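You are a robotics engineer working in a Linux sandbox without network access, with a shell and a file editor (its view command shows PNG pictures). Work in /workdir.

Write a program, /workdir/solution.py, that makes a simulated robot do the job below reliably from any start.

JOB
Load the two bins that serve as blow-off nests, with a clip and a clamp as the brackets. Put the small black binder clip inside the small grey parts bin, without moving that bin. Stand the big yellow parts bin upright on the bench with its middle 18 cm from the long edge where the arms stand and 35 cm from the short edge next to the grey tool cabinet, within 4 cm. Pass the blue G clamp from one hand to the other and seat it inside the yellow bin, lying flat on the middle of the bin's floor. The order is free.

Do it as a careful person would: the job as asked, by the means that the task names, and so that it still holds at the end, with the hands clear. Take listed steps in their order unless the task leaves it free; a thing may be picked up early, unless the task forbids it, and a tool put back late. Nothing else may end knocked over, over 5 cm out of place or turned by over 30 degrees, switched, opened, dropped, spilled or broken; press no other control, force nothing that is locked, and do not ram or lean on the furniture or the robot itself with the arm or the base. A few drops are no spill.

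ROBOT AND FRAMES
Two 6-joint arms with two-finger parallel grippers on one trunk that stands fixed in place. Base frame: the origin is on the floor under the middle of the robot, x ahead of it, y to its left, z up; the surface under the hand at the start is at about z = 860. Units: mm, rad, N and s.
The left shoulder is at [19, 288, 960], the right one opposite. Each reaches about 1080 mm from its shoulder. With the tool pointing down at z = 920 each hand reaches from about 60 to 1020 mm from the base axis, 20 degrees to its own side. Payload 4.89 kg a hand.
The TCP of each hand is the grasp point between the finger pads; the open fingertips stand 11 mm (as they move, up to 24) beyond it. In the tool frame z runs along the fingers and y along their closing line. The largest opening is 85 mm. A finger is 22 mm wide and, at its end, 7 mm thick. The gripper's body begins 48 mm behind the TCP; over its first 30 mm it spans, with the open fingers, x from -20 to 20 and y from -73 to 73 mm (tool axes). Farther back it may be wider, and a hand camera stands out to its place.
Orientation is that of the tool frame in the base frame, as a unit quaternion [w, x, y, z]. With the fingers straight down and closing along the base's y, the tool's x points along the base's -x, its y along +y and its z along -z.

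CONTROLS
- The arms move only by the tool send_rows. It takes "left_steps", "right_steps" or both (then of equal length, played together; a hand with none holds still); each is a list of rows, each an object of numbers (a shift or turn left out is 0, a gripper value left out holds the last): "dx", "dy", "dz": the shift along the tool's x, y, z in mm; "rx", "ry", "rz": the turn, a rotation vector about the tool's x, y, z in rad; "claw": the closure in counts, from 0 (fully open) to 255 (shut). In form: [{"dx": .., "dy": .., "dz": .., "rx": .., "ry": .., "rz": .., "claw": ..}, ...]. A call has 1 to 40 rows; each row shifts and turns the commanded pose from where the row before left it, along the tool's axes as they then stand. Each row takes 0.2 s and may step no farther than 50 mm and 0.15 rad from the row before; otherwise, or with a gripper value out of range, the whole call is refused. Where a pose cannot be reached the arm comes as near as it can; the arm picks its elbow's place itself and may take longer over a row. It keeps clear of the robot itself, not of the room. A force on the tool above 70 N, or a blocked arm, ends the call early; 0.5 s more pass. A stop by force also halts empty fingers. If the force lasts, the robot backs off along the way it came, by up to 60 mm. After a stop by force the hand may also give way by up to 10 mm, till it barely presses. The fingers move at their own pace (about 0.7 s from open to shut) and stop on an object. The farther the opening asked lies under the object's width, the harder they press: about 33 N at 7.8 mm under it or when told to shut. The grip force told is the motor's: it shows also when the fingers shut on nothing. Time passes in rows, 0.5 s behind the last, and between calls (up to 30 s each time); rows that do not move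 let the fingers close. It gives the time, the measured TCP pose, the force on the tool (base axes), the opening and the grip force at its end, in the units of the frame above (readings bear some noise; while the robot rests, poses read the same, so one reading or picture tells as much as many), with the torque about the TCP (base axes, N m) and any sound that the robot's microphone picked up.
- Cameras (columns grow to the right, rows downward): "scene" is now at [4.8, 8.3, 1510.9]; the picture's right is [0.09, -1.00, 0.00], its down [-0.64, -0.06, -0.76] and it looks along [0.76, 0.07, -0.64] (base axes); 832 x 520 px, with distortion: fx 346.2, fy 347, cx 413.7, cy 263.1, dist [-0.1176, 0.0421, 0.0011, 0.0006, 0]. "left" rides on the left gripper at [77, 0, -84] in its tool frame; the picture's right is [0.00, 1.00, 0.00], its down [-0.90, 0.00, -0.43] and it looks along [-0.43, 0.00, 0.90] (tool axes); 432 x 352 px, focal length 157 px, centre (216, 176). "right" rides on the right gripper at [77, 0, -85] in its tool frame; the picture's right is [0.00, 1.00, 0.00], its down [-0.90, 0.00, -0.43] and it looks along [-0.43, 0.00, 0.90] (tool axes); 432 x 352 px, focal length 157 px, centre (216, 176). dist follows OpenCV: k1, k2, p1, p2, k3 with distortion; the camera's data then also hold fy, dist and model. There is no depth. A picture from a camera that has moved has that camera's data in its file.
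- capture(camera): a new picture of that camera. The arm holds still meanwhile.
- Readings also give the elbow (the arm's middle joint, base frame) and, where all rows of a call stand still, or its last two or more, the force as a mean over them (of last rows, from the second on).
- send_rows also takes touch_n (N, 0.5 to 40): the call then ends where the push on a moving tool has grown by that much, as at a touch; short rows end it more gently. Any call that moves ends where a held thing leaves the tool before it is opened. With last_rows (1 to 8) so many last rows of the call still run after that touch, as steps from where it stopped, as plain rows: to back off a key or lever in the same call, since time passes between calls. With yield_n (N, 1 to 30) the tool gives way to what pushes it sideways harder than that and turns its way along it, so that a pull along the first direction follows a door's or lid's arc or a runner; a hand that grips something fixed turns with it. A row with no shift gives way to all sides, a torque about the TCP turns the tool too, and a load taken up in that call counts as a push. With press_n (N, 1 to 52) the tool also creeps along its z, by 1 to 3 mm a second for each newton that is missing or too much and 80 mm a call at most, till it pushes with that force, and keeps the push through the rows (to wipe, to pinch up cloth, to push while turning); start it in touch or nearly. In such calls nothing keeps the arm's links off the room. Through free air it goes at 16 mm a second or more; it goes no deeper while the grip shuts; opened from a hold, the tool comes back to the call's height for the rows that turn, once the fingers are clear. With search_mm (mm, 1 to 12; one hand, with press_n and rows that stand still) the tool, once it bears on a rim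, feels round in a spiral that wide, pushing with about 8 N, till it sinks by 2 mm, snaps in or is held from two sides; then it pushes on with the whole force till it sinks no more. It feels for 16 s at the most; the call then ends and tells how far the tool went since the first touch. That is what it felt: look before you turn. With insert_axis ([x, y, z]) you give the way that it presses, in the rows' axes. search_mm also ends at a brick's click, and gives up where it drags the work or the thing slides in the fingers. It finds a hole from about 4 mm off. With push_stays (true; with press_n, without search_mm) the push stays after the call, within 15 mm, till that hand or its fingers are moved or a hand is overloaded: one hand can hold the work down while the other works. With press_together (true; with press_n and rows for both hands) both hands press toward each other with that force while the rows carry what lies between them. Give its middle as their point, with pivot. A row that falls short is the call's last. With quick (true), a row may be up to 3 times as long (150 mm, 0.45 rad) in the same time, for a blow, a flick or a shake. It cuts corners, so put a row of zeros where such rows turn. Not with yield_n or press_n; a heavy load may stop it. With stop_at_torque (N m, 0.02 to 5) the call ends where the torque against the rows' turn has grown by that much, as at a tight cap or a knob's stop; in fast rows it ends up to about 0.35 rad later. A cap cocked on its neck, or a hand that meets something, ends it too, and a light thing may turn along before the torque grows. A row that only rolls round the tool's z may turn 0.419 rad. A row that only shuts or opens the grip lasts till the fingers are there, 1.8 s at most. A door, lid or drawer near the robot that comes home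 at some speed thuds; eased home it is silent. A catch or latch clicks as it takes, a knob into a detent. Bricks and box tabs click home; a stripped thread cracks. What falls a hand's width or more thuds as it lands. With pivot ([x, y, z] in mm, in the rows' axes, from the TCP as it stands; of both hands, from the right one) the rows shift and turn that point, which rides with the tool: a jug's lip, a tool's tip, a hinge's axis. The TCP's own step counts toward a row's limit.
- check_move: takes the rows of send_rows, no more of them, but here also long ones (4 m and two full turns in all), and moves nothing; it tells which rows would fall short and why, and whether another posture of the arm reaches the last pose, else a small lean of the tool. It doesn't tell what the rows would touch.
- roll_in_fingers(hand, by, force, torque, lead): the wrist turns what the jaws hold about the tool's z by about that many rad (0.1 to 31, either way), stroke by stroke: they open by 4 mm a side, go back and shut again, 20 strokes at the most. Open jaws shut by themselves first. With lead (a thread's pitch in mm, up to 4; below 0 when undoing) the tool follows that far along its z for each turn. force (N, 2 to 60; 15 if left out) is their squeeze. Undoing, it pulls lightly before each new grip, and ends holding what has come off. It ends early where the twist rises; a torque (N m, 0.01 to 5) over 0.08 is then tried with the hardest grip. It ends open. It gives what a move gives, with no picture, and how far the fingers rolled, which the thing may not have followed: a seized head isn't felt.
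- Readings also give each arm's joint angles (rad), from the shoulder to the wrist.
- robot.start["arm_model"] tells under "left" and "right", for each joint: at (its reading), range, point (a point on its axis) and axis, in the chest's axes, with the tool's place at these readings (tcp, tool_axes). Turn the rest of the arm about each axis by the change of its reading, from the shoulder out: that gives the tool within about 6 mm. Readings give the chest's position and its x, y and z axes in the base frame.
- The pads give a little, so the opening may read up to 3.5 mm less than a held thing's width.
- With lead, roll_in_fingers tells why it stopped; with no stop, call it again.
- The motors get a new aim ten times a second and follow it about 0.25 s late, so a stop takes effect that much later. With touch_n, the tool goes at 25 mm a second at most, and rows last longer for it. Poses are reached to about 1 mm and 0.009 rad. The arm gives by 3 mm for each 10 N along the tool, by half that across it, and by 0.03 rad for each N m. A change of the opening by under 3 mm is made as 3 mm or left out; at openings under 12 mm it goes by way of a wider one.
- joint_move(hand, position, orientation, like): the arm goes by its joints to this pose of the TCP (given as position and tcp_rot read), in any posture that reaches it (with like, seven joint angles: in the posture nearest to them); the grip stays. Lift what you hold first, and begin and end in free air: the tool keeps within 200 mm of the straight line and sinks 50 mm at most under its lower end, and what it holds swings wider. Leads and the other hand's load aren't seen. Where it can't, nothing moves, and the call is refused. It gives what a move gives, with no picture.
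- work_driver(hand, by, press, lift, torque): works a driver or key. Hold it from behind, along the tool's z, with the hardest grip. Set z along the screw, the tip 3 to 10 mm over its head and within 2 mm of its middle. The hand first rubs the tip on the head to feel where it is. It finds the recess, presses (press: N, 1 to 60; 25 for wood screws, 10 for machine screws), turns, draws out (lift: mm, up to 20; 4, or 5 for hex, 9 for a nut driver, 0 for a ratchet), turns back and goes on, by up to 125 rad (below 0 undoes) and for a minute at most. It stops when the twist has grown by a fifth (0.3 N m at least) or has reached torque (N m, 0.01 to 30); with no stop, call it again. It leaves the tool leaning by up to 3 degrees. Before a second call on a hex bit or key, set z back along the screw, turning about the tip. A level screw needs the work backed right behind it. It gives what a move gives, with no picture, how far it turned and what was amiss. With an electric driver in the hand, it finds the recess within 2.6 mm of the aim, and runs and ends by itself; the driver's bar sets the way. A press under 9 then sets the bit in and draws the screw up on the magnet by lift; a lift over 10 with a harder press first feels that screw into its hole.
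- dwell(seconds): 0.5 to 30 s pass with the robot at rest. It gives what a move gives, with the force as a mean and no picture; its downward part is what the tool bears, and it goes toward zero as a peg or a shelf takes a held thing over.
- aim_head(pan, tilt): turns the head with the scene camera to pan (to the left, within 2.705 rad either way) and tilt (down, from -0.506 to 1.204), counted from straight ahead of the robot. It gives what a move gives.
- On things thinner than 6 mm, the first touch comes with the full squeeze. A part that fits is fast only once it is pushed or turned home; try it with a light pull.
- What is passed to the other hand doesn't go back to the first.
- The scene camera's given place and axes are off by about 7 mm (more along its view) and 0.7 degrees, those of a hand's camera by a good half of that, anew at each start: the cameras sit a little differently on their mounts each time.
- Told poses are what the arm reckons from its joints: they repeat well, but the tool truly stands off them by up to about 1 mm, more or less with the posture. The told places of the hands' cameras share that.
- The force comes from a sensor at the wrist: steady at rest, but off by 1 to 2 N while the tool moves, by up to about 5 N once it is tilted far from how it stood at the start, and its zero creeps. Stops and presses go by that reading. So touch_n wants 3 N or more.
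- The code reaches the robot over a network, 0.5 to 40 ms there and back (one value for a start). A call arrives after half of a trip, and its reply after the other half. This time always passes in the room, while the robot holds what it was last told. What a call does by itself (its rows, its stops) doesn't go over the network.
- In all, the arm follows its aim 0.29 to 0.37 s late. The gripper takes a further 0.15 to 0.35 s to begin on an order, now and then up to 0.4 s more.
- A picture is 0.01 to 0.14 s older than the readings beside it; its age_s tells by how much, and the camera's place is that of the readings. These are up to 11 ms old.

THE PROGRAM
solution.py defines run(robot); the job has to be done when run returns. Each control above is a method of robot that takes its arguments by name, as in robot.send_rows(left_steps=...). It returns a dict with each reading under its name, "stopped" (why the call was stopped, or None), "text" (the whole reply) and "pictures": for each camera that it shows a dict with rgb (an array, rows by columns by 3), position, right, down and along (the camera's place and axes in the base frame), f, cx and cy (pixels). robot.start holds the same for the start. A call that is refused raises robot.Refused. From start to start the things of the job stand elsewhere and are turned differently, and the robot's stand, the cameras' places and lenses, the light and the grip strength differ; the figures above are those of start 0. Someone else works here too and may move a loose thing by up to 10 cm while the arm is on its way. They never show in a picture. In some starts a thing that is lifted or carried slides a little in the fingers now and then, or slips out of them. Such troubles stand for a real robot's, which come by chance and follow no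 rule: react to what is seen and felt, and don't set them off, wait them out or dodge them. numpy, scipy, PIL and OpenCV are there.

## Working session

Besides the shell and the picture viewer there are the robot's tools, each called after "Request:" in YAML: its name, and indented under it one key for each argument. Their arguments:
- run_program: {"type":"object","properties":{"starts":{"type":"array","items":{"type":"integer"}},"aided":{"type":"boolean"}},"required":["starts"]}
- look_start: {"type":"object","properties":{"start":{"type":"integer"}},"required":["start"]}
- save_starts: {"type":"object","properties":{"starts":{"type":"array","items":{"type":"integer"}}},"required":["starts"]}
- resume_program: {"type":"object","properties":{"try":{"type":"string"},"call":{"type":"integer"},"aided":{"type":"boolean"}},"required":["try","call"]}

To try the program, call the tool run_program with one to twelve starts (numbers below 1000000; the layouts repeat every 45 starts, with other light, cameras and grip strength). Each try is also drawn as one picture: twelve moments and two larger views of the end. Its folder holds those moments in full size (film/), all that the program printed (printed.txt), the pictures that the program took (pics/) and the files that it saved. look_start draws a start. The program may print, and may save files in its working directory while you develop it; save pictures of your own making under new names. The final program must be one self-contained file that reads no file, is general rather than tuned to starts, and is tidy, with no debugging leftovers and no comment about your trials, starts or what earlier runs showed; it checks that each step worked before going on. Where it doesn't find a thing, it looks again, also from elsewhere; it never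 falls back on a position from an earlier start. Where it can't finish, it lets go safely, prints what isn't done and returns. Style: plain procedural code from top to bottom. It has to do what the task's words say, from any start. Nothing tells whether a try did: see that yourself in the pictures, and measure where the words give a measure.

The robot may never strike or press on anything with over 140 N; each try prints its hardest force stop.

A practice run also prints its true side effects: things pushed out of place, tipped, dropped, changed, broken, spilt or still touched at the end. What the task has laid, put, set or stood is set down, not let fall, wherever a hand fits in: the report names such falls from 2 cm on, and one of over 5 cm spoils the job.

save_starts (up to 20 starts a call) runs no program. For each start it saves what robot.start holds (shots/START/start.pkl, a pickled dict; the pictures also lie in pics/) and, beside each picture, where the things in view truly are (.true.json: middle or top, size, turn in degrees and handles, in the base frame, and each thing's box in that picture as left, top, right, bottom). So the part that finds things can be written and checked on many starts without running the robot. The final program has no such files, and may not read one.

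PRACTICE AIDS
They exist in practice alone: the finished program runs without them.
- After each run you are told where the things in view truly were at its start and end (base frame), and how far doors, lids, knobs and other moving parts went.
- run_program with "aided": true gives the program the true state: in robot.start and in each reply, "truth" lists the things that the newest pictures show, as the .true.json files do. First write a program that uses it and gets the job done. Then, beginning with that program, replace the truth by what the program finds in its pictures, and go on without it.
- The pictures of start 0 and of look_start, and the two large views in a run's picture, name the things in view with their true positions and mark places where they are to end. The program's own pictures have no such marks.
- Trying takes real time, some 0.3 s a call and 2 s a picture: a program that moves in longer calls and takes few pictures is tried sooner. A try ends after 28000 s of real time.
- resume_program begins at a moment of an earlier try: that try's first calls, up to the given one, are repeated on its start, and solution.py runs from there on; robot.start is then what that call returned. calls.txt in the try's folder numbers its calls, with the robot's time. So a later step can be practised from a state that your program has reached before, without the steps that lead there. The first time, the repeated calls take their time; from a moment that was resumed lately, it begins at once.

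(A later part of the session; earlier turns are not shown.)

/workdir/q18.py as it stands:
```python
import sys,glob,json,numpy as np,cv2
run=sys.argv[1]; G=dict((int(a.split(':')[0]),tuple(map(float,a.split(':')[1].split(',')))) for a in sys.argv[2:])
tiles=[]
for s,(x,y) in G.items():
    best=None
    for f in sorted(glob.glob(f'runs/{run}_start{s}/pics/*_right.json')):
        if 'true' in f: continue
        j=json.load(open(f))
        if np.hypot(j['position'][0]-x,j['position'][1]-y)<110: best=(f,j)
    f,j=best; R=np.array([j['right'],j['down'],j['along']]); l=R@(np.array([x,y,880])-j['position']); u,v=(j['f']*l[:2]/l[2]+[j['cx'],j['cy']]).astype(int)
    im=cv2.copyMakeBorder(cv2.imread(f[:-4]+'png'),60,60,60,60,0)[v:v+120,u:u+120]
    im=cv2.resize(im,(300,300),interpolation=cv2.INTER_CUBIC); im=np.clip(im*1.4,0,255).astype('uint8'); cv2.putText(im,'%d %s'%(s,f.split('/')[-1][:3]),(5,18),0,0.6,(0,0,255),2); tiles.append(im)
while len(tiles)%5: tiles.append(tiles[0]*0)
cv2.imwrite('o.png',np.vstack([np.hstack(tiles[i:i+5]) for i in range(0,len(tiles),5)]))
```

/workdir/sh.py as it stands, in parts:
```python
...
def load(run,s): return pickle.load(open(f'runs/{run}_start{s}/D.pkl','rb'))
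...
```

Request:
run_program:
  starts: [40,41,42,43,44]

```text
start 40: the program ran to its end; ended at 322 s after 140 calls; force stops 0; side effects: none; picture: runs/021_start40/film.png
truly, at the start (base frame, mm): binder clip middle [535.0, 236.0, 868.0], turned -119.0 degrees; parts bin middle [757.0, -210.0, 897.0], turned -34.0 degrees; parts bin middle [463.0, -118.0, 922.0], turned -84.0 degrees; workbench front strip top [460.0, 550.0, 860.0], turned -90.0 degrees; g clamp middle [513.0, 431.0, 873.0], turned 51.0 degrees; small hex key middle [641.0, 169.0, 861.0], turned -75.0 degrees; blue disc right wing middle [645.0, 199.0, 861.0], turned to -0.0 degrees (shut 0.0, open 50.0); yellow disc left wing middle [626.0, -59.0, 861.0], turned to -0.0 degrees (shut 0.0, open 50.0); blue scoring disc middle [651.0, 232.0, 861.0], turned -50.0 degrees; yellow disc left tip middle [630.0, -34.0, 861.0], turned to -0.0 degrees (shut 0.0, open 50.0)
truly, at the end (base frame, mm): binder clip middle [748.0, -251.0, 872.0], turned -151.0 degrees; parts bin middle [757.0, -210.0, 897.0], turned -34.0 degrees; parts bin middle [509.0, 51.0, 922.0], turned 0.0 degrees; workbench front strip top [460.0, 550.0, 860.0], turned -90.0 degrees; g clamp middle [507.0, 51.0, 877.0], turned -90.0 degrees
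truly, parts that move: blue disc right wing turns from 0 (shut) to 50 (open) degrees: -0 at the start, -0 to -0 on the way, -0 at the end; yellow disc left wing turns from 0 (shut) to 50 (open) degrees: -0 at the start, -0 to -0 on the way, -0 at the end; yellow disc left tip turns from 0 (shut) to 50 (open) degrees: -0 at the start, -0 to -0 on the way, -0 at the end; blue disc right tip turns from 0 (shut) to 50 (open) degrees: -0 at the start, -0 to -0 on the way, -0 at the end; blue disc left wing turns from 0 (shut) to 50 (open) degrees: -0 at the start, -0 to -0 on the way, -0 at the end; blue disc left tip turns from 0 (shut) to 50 (open) degrees: -0 at the start, -0 to -0 on the way, -0 at the end; yellow disc right tip turns from 0 (shut) to 50 (open) degrees: -0 at the start, -0 to -0 on the way, -0 at the end; hand wheel turns from 0 (shut) to 360 (open) degrees: -0 at the start, -0 to -0 on the way, -0 at the end

start 41: the program ran to its end; ended at 325 s after 138 calls; force stops 0; side effects: none; picture: runs/021_start41/film.png
truly, at the start (base frame, mm): binder clip middle [400.0, 13.0, 868.0], turned 146.0 degrees; parts bin middle [765.0, -246.0, 897.0], turned 110.0 degrees; parts bin middle [546.0, -116.0, 922.0], turned 10.0 degrees; workbench front strip top [510.0, 500.0, 860.0], turned -90.0 degrees; g clamp middle [545.0, 484.0, 873.0], turned 129.0 degrees; yellow scoring disc middle [707.0, -120.0, 861.0], turned 110.0 degrees
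truly, at the end (base frame, mm): binder clip middle [805.0, -243.0, 872.0], turned -163.0 degrees; parts bin middle [765.0, -246.0, 897.0], turned 110.0 degrees; parts bin middle [558.0, -2.0, 923.0], turned 0.0 degrees; workbench front strip top [510.0, 500.0, 860.0], turned -90.0 degrees; g clamp middle [554.0, -3.0, 877.0], turned -91.0 degrees
truly, parts that move: blue disc right wing turns from 0 (shut) to 50 (open) degrees: -0 at the start, -0 to -0 on the way, -0 at the end; blue disc right tip turns from 0 (shut) to 50 (open) degrees: -0 at the start, -0 to -0 on the way, -0 at the end; blue disc left wing turns from 0 (shut) to 50 (open) degrees: -0 at the start, -0 to -0 on the way, -0 at the end; blue disc left tip turns from 0 (shut) to 50 (open) degrees: -0 at the start, -0 to -0 on the way, -0 at the end; hand wheel turns from 0 (shut) to 360 (open) degrees: -0 at the start, -0 to -0 on the way, -0 at the end; right anvil wheel turns from 0 (shut) to 360 (open) degrees: -0 at the start, -0 to -0 on the way, -0 at the end; yellow disc right tip turns from 0 (shut) to 50 (open) degrees: -0 at the start, -0 to -0 on the way, -0 at the end; yellow disc right wing turns from 0 (shut) to 50 (open) degrees: -0 at the start, -0 to -0 on the way, -0 at the end

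start 42: the program ran to its end; ended at 319 s after 138 calls; force stops 0; side effects: none; picture: runs/021_start42/film.png
truly, at the start (base frame, mm): binder clip middle [482.0, 155.0, 868.0], turned 71.0 degrees; parts bin middle [742.0, -233.0, 897.0], turned -98.0 degrees; parts bin middle [498.0, -116.0, 922.0], turned -95.0 degrees; workbench front strip top [460.0, 550.0, 860.0], turned -90.0 degrees; g clamp middle [580.0, 507.0, 873.0], turned 173.0 degrees; small hex key middle [642.0, 169.0, 861.0], turned -75.0 degrees
truly, at the end (base frame, mm): binder clip middle [707.0, -225.0, 872.0], turned 0.0 degrees; parts bin middle [742.0, -233.0, 897.0], turned -98.0 degrees; parts bin middle [509.0, 52.0, 923.0], turned 0.0 degrees; workbench front strip top [460.0, 550.0, 860.0], turned -90.0 degrees; g clamp middle [503.0, 52.0, 877.0], turned -90.0 degrees
truly, parts that move: blue disc right wing turns from 0 (shut) to 50 (open) degrees: -0 at the start, -0 to -0 on the way, -0 at the end; blue disc right tip turns from 0 (shut) to 50 (open) degrees: -0 at the start, -0 to -0 on the way, -0 at the end; blue disc left wing turns from 0 (shut) to 50 (open) degrees: -0 at the start, -0 to -0 on the way, -0 at the end; blue disc left tip turns from 0 (shut) to 50 (open) degrees: -0 at the start, -0 to -0 on the way, -0 at the end; yellow disc left tip turns from 0 (shut) to 50 (open) degrees: -0 at the start, -0 to -0 on the way, -0 at the end; yellow disc right tip turns from 0 (shut) to 50 (open) degrees: -0 at the start, -0 to -0 on the way, -0 at the end; hand wheel turns from 0 (shut) to 360 (open) degrees: -0 at the start, -0 to -0 on the way, -0 at the end; yellow disc left wing turns from 0 (shut) to 50 (open) degrees: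 -0 at the start, -0 to -0 on the way, -0 at the end

start 43: the program ran to its end; ended at 339 s after 138 calls; force stops 0; side effects: none; picture: runs/021_start43/film.png
truly, at the start (base frame, mm): binder clip middle [593.0, 30.0, 868.0], turned -154.0 degrees; parts bin middle [875.0, -313.0, 897.0], turned 0.0 degrees; parts bin middle [483.0, -286.0, 922.0], turned -117.0 degrees; workbench front strip top [510.0, 450.0, 860.0], turned -90.0 degrees; g clamp middle [529.0, 176.0, 873.0], turned -12.0 degrees
truly, at the end (base frame, mm): parts bin middle [875.0, -313.0, 897.0], turned 0.0 degrees; parts bin middle [559.0, -52.0, 923.0], turned 0.0 degrees; workbench front strip top [510.0, 450.0, 860.0], turned -90.0 degrees; g clamp middle [560.0, -52.0, 877.0], turned -89.0 degrees; yellow disc left wing middle [676.0, -159.0, 861.0], turned to -0.0 degrees (shut 0.0, open 50.0)
truly, parts that move: yellow disc left wing turns from 0 (shut) to 50 (open) degrees: -0 at the start, -0 to -0 on the way, -0 at the end; blue disc right wing turns from 0 (shut) to 50 (open) degrees: -0 at the start, -0 to -0 on the way, -0 at the end; blue disc left wing turns from 0 (shut) to 50 (open) degrees: -0 at the start, -0 to -0 on the way, -0 at the end; blue disc right tip turns from 0 (shut) to 50 (open) degrees: -0 at the start, -0 to -0 on the way, -0 at the end; blue disc left tip turns from 0 (shut) to 50 (open) degrees: -0 at the start, -0 to -0 on the way, -0 at the end; right anvil wheel turns from 0 (shut) to 360 (open) degrees: -0 at the start, -0 to -0 on the way, -0 at the end; hand wheel turns from 0 (shut) to 360 (open) degrees: -0 at the start, -0 to -0 on the way, -0 at the end; plain shaft turns from 0 (shut) to 360 (open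) degrees: -0 at the start, -0 to -0 on the way, -0 at the end

start 44: the program ran to its end; ended at 357 s after 150 calls; force stops 0; side effects: none; picture: runs/021_start44/film.png
truly, at the start (base frame, mm): binder clip middle [439.0, -14.0, 868.0], turned -126.0 degrees; parts bin middle [784.0, -277.0, 897.0], turned 52.0 degrees; parts bin middle [493.0, -203.0, 922.0], turned 93.0 degrees; workbench front strip top [510.0, 500.0, 860.0], turned -90.0 degrees; g clamp middle [536.0, 397.0, 873.0], turned -121.0 degrees; small hex key middle [692.0, 119.0, 861.0], turned -75.0 degrees; blue disc right wing middle [695.0, 148.0, 861.0], turned to -0.0 degrees (shut 0.0, open 50.0); blue scoring disc middle [701.0, 181.0, 861.0], turned -50.0 degrees; blue disc right tip middle [719.0, 140.0, 861.0], turned to -0.0 degrees (shut 0.0, open 50.0); blue disc left wing middle [735.0, 181.0, 861.0], turned to -0.0 degrees (shut 0.0, open 50.0); blue disc left tip middle [739.0, 156.0, 861.0], turned to -0.0 degrees (shut 0.0, open 50.0)
truly, at the end (base frame, mm): binder clip middle [825.0, -289.0, 872.0], turned -62.0 degrees; parts bin middle [784.0, -277.0, 897.0], turned 52.0 degrees; parts bin middle [559.0, 0.0, 923.0], turned 0.0 degrees; workbench front strip top [510.0, 500.0, 860.0], turned -90.0 degrees; g clamp middle [554.0, -1.0, 877.0], turned -90.0 degrees
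truly, parts that move: blue disc right wing turns from 0 (shut) to 50 (open) degrees: -0 at the start, -0 to -0 on the way, -0 at the end; blue disc right tip turns from 0 (shut) to 50 (open) degrees: -0 at the start, -0 to -0 on the way, -0 at the end; blue disc left wing turns from 0 (shut) to 50 (open) degrees: -0 at the start, -0 to -0 on the way, -0 at the end; blue disc left tip turns from 0 (shut) to 50 (open) degrees: -0 at the start, -0 to -0 on the way, -0 at the end; yellow disc left tip turns from 0 (shut) to 50 (open) degrees: -0 at the start, -0 to -0 on the way, -0 at the end; hand wheel turns from 0 (shut) to 360 (open) degrees: -0 at the start, -0 to -0 on the way, -0 at the end; right anvil wheel turns from 0 (shut) to 360 (open) degrees: -0 at the start, -0 to -0 on the way, -0 at the end; yellow disc right tip turns from 0 (shut) to 50 (open) degrees: -0 at the start, -0 to -0 on the way, -0 at the end
```

```bash
cd /workdir && python3 q18.py 021 40:757,-210 41:765,-246 42:742,-233 43:875,-313 44:784,-277 && for s in 40 41 42 43 44; do echo "== $s: printed: [$(cat runs/021_start$s/printed.txt)]"; ls runs/021_start$s/pics/*.png | xargs -n1 basename | sed 's/.png//' | tr '\n' ' '; echo; done; head -30 runs/021_start44/calls.txt | cut -c1-160
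```

```text
== 40: printed: []
000_left 000_right 000_scene 003_left 007_left 012_left 015_left 019_right 021_right 024_right 026_right 029_right 033_left 039_right 041_right 050_right 062_right 066_left 069_left 072_left 089_left 093_right 095_right 097_right 114_right 117_left 121_left 123_left 130_left 131_right 138_left 139_right 147_right 158_right 160_right 162_right 164_right 166_right 168_right 
== 41: printed: []
000_left 000_right 000_scene 003_left 007_left 012_left 015_left 019_right 021_right 024_right 026_right 029_right 031_right 035_right 038_right 048_right 059_right 063_left 067_left 069_left 086_left 090_right 092_right 095_right 111_right 114_left 118_left 120_left 127_left 128_right 135_left 136_right 144_right 155_right 157_right 159_right 161_right 163_right 165_right 
== 42: printed: []
000_left 000_right 000_scene 003_left 007_left 012_left 015_left 019_right 021_right 024_right 026_right 029_right 031_right 035_right 038_right 047_right 059_right 063_left 066_left 069_left 086_left 090_right 092_right 094_right 111_right 114_left 118_left 120_left 127_left 128_right 135_left 136_right 144_right 155_right 157_right 159_right 161_right 163_right 165_right 
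== 43: printed: []
000_left 000_right 000_scene 003_left 007_left 012_left 015_left 019_right 021_right 024_right 026_right 029_right 032_right 036_right 039_right 048_right 060_right 062_right 067_left 070_left 087_left 090_right 092_right 095_right 111_right 114_left 118_left 120_left 127_left 128_right 135_left 136_right 144_right 154_right 156_right 158_right 161_right 163_right 165_right 
== 44: printed: []
000_left 000_right 000_scene 003_left 007_left 012_left 015_left 019_right 021_right 024_right 026_right 029_right 031_right 035_right 038_right 042_right 044_right 047_right 051_right 053_right 062_right 073_right 077_left 080_left 083_left 099_left 102_right 105_right 107_right 123_right 127_left 130_left 132_left 139_left 140_right 147_left 148_right 156_right 166_right 168_right 171_right 173_right 175_right 177_right 
1 1.8 s send_rows
2 3.7 s send_rows
3 3.7 s capture
4 6.1 s send_rows
5 7.5 s send_rows
6 7.5 s capture
7 8.4 s send_rows
8 11.4 s send_rows
9 12.2 s send_rows
10 12.2 s capture
11 17.7 s send_rows
12 17.7 s capture
13 21.3 s send_rows
14 23.9 s send_rows
15 24.0 s capture
16 26.6 s send_rows
17 26.6 s capture
18 29.4 s send_rows
19 29.4 s capture
20 32.1 s send_rows
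21 32.1 s capture
22 56.0 s send_rows
23 56.0 s capture
24 59.8 s send_rows
25 59.9 s capture
26 85.5 s send_rows
27 87.1 s send_rows
28 87.1 s capture
29 91.6 s send_rows
30 91.7 s capture
```

View /workdir/o.png

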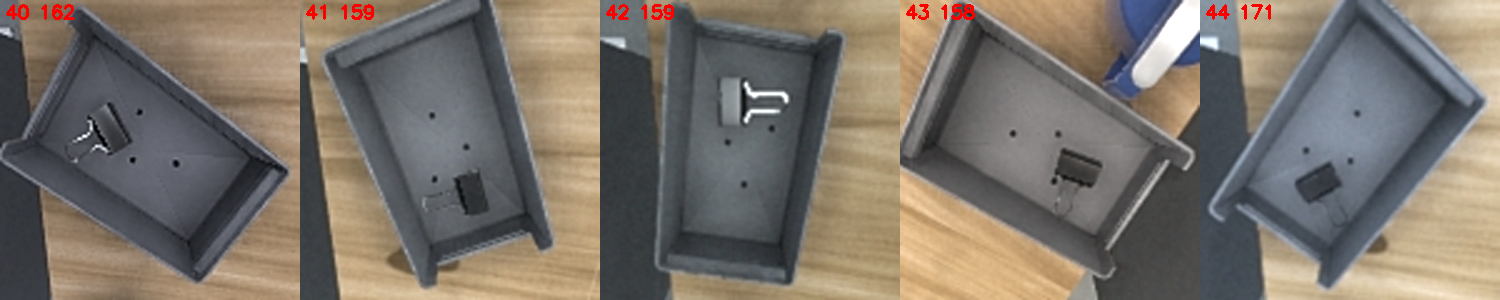

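View /workdir/runs/021_start43/film.png

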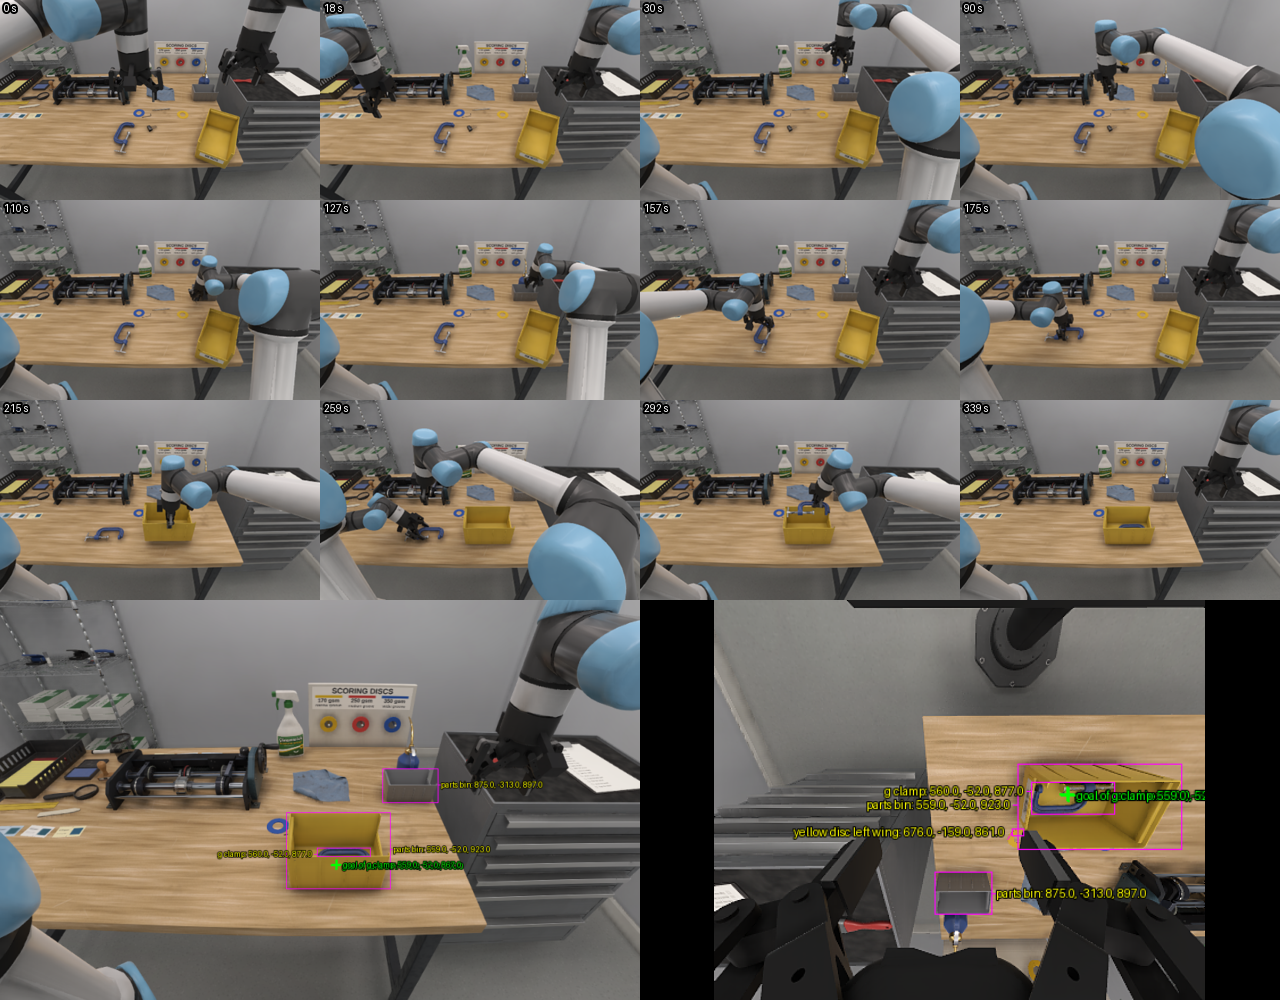

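```bash
cd /workdir && python3 - <<'E'
import cv2,json,numpy as np
rows=[]
for s,names in ((44,['035_right','038_right','042_right','044_right','047_right','051_right','053_right','062_right']),(40,['029_right','033_left','039_right','041_right','050_right','062_right','066_left','069_left'])):
    t=[]
    for n in names:
        p=f'runs/021_start{s}/pics/{n}'
        im=cv2.imread(p+'.png'); j=json.load(open(p+'.json'))
        print(s,n,np.round(j['position']))
        cv2.putText(im,f'{s} {n}',(5,20),0,0.7,(0,0,255),2); t.append(im)
    rows+= [np.hstack(t[:4]),np.hstack(t[4:])]
cv2.imwrite('o1.png',np.vstack(rows))
E
sed -n 26,62p runs/021_start44/calls.txt | tr '\n' ';'; echo; sed -n 24,56p runs/021_start40/calls.txt | tr '\n' ';'; echo; grep -n "^def " solution.py | tail -45
```

```text
44 035_right [ 367.   39. 1100.]
44 038_right [ 367.   39. 1016.]
44 042_right [ 746. -278. 1188.]
44 044_right [ 454. -203. 1188.]
44 047_right [ 394.  -26. 1188.]
44 051_right [ 356.  -61. 1100.]
44 053_right [ 357.  -58. 1016.]
44 062_right [ 748. -334. 1095.]
40 029_right [ 721. -213. 1188.]
40 033_left [ 484.  242. 1190.]
40 039_right [ 461.  281. 1101.]
40 041_right [ 459.  280. 1015.]
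40 050_right [ 700. -178. 1089.]
40 062_right [ 720. -211. 1188.]
40 066_left [ 480.  410. 1188.]
40 069_left [ 459.  381. 1089.]
26 85.5 s send_rows;27 87.1 s send_rows;28 87.1 s capture;29 91.6 s send_rows;30 91.7 s capture;31 93.7 s send_rows;32 96.9 s send_rows;33 96.9 s capture;34 99.8 s send_rows;35 99.8 s capture;36 102.3 s send_rows;37 102.3 s capture;38 125.5 s send_rows;39 127.1 s send_rows;40 127.1 s capture;41 131.7 s send_rows;42 131.7 s capture;43 136.1 s send_rows;44 137.9 s send_rows;45 140.6 s send_rows;46 143.4 s send_rows;47 144.8 s send_rows;48 149.2 s send_rows;49 149.2 s capture;50 150.2 s send_rows;51 155.0 s send_rows;52 157.7 s send_rows;53 159.3 s send_rows;54 162.3 s send_rows;55 164.3 s send_rows;56 165.9 s send_rows;57 167.9 s send_rows;58 168.0 s capture;59 171.3 s send_rows;60 173.8 s send_rows;61 173.8 s capture;62 177.2 s send_rows;
24 56.6 s send_rows;25 59.7 s send_rows;26 59.7 s capture;27 86.1 s send_rows;28 89.7 s send_rows;29 91.3 s send_rows;30 91.3 s capture;31 96.1 s send_rows;32 96.1 s capture;33 100.3 s send_rows;34 101.9 s send_rows;35 103.9 s send_rows;36 108.8 s send_rows;37 110.8 s send_rows;38 113.8 s send_rows;39 113.8 s capture;40 114.8 s send_rows;41 119.4 s send_rows;42 122.0 s send_rows;43 123.7 s send_rows;44 126.7 s send_rows;45 128.9 s send_rows;46 130.5 s send_rows;47 133.3 s send_rows;48 133.3 s capture;49 136.7 s send_rows;50 138.9 s send_rows;51 138.9 s capture;52 141.5 s send_rows;53 143.3 s send_rows;54 143.3 s capture;55 147.8 s send_rows;56 147.9 s capture;
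558:def make_way_for(robot, hand):
562:def take(robot, hand):
567:def look_round(robot, turned=0):
578:def see(robot, hand, name):
586:def apart(name, a, b):
592:def still_there(robot, hand, name):
605:def look_down_on(robot, name, offset=(0, 0)):
616:def locate(robot, name):
626:def marks_on_grey_floor():
638:def as_held(robot, hand, grip, cameras):
657:def cells(points):
661:def relief(without, margin):
672:def skin(pieces):
678:def headroom(heights, T, points):
684:def gap(points, pieces):
689:def ease(hand, reliefs, T, opening):
696:def reliefs_round(name):
700:def free_spot(name, near, yaw):
715:def grip_at(x, y, yaw, lean, held, opening, cost=0.0, z=1.5):
721:def fitting(hand, name, grips, *places):
729:def best_grip(hand, name, grips, *places):
733:def holding(hand, grip):
737:def note_held(hand, name, grip):
741:def pick(robot, hand, name, grip):
760:def route(hand, name, grip, target):
781:def carry(robot, hand, name, grip, target):
790:def lower(robot, hand, target, early=15):
798:def let_go(robot, hand, name, grip):
806:def put_aside(robot, hand, name, grip, near):
817:def move_thing(robot, hand, name, grips, place):
829:def put_into(robot, name, grip, bin_name, pose_in_bin, slack):
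855:def clip_grips():
868:def clip_in_grey_bin(grip, screws):
900:def put_clip(robot):
924:def stand_bin(robot):
938:def for_face_up(grip):
944:def clamp_grips():
951:def spine_grip(x, y, z, roll, lean, depth=11, opening=42):
957:def lay_clamp_ready(robot):
969:def pass_clamp(robot):
1003:def take_clamp_again(robot):
1012:def clamp_in_yellow_bin(grip):
1021:def seat_clamp(robot):
1041:def survey(robot):
1054:def run(robot):
```

View /workdir/o1.png

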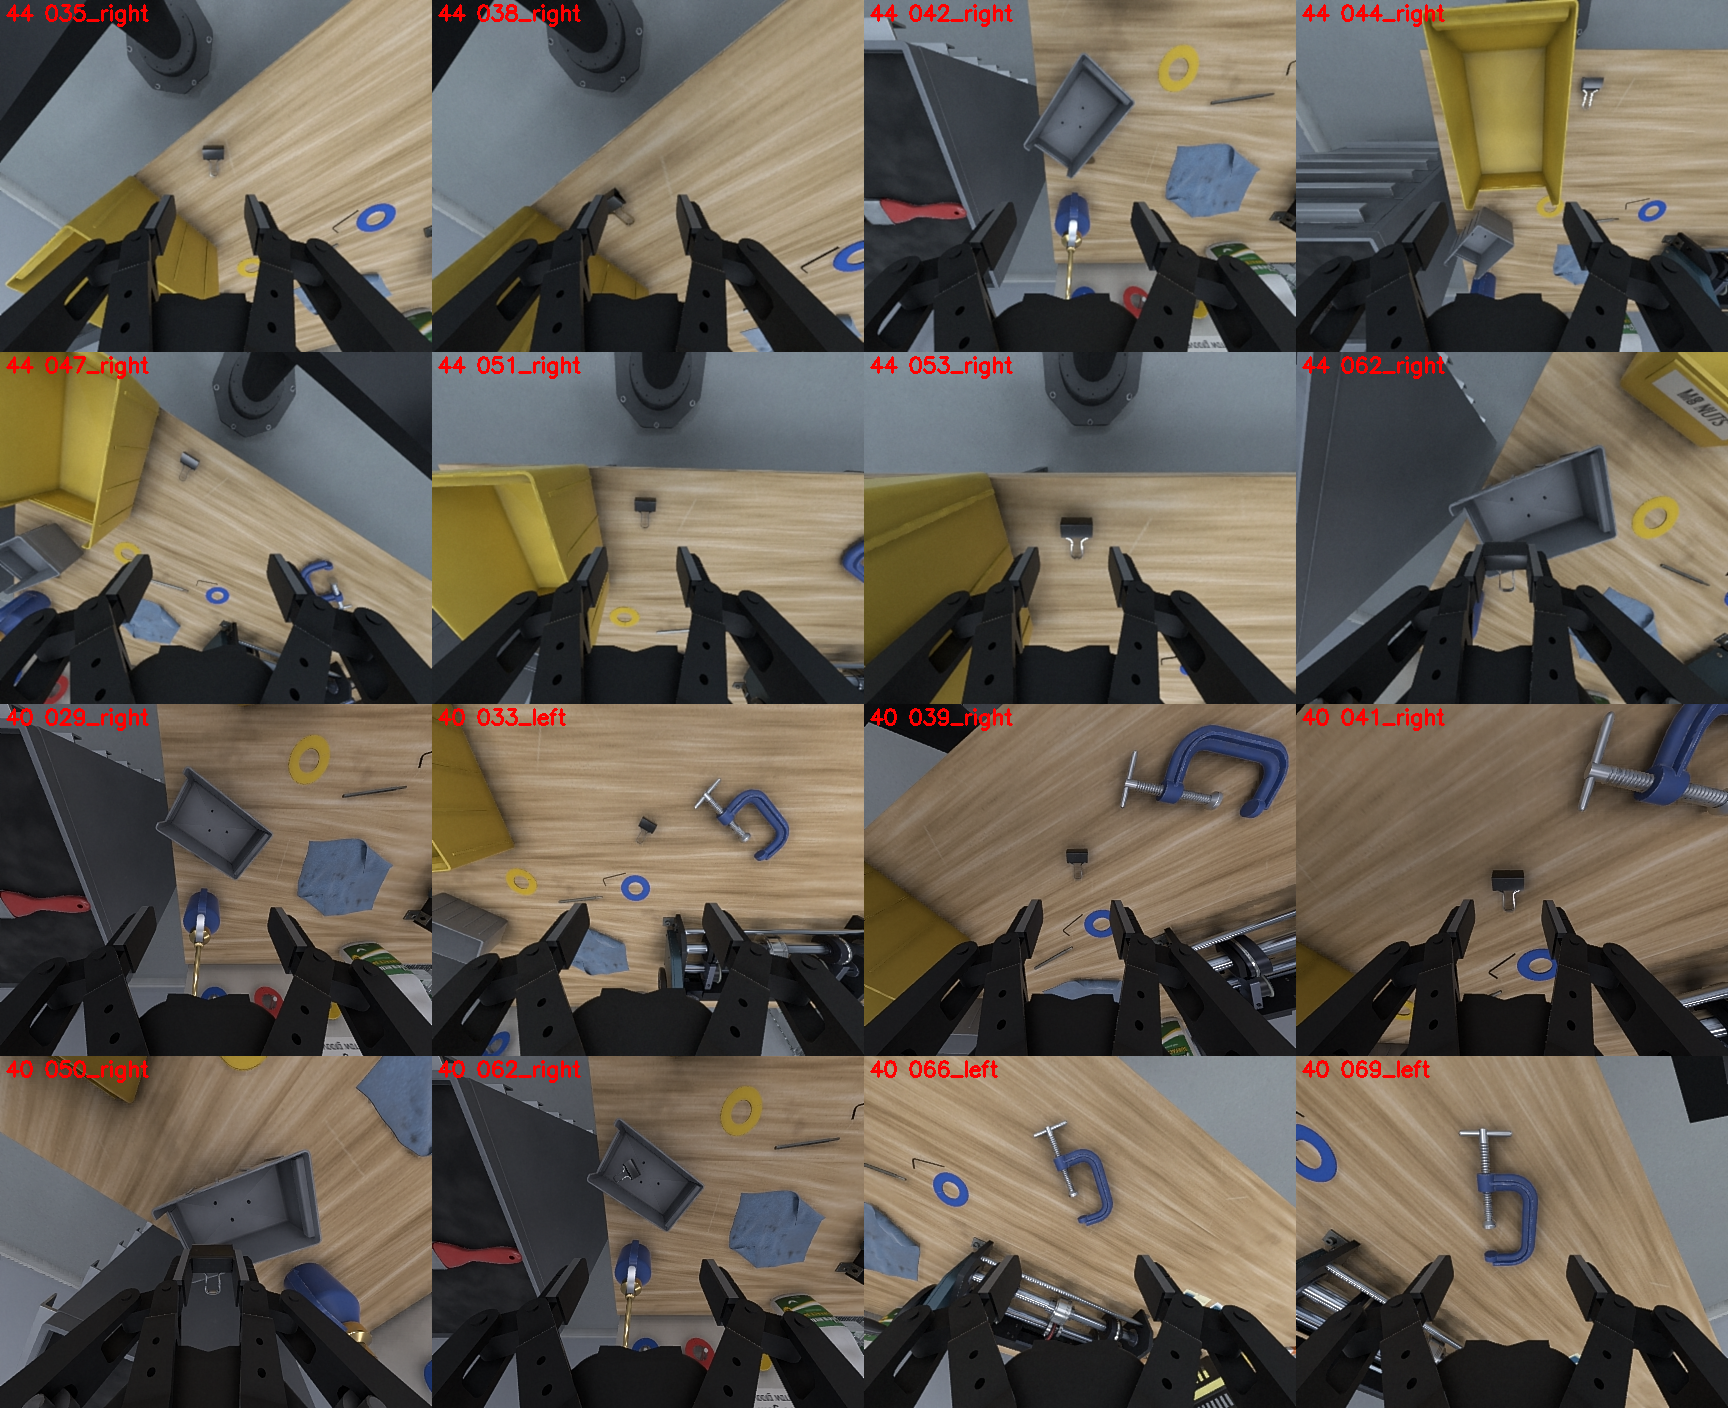

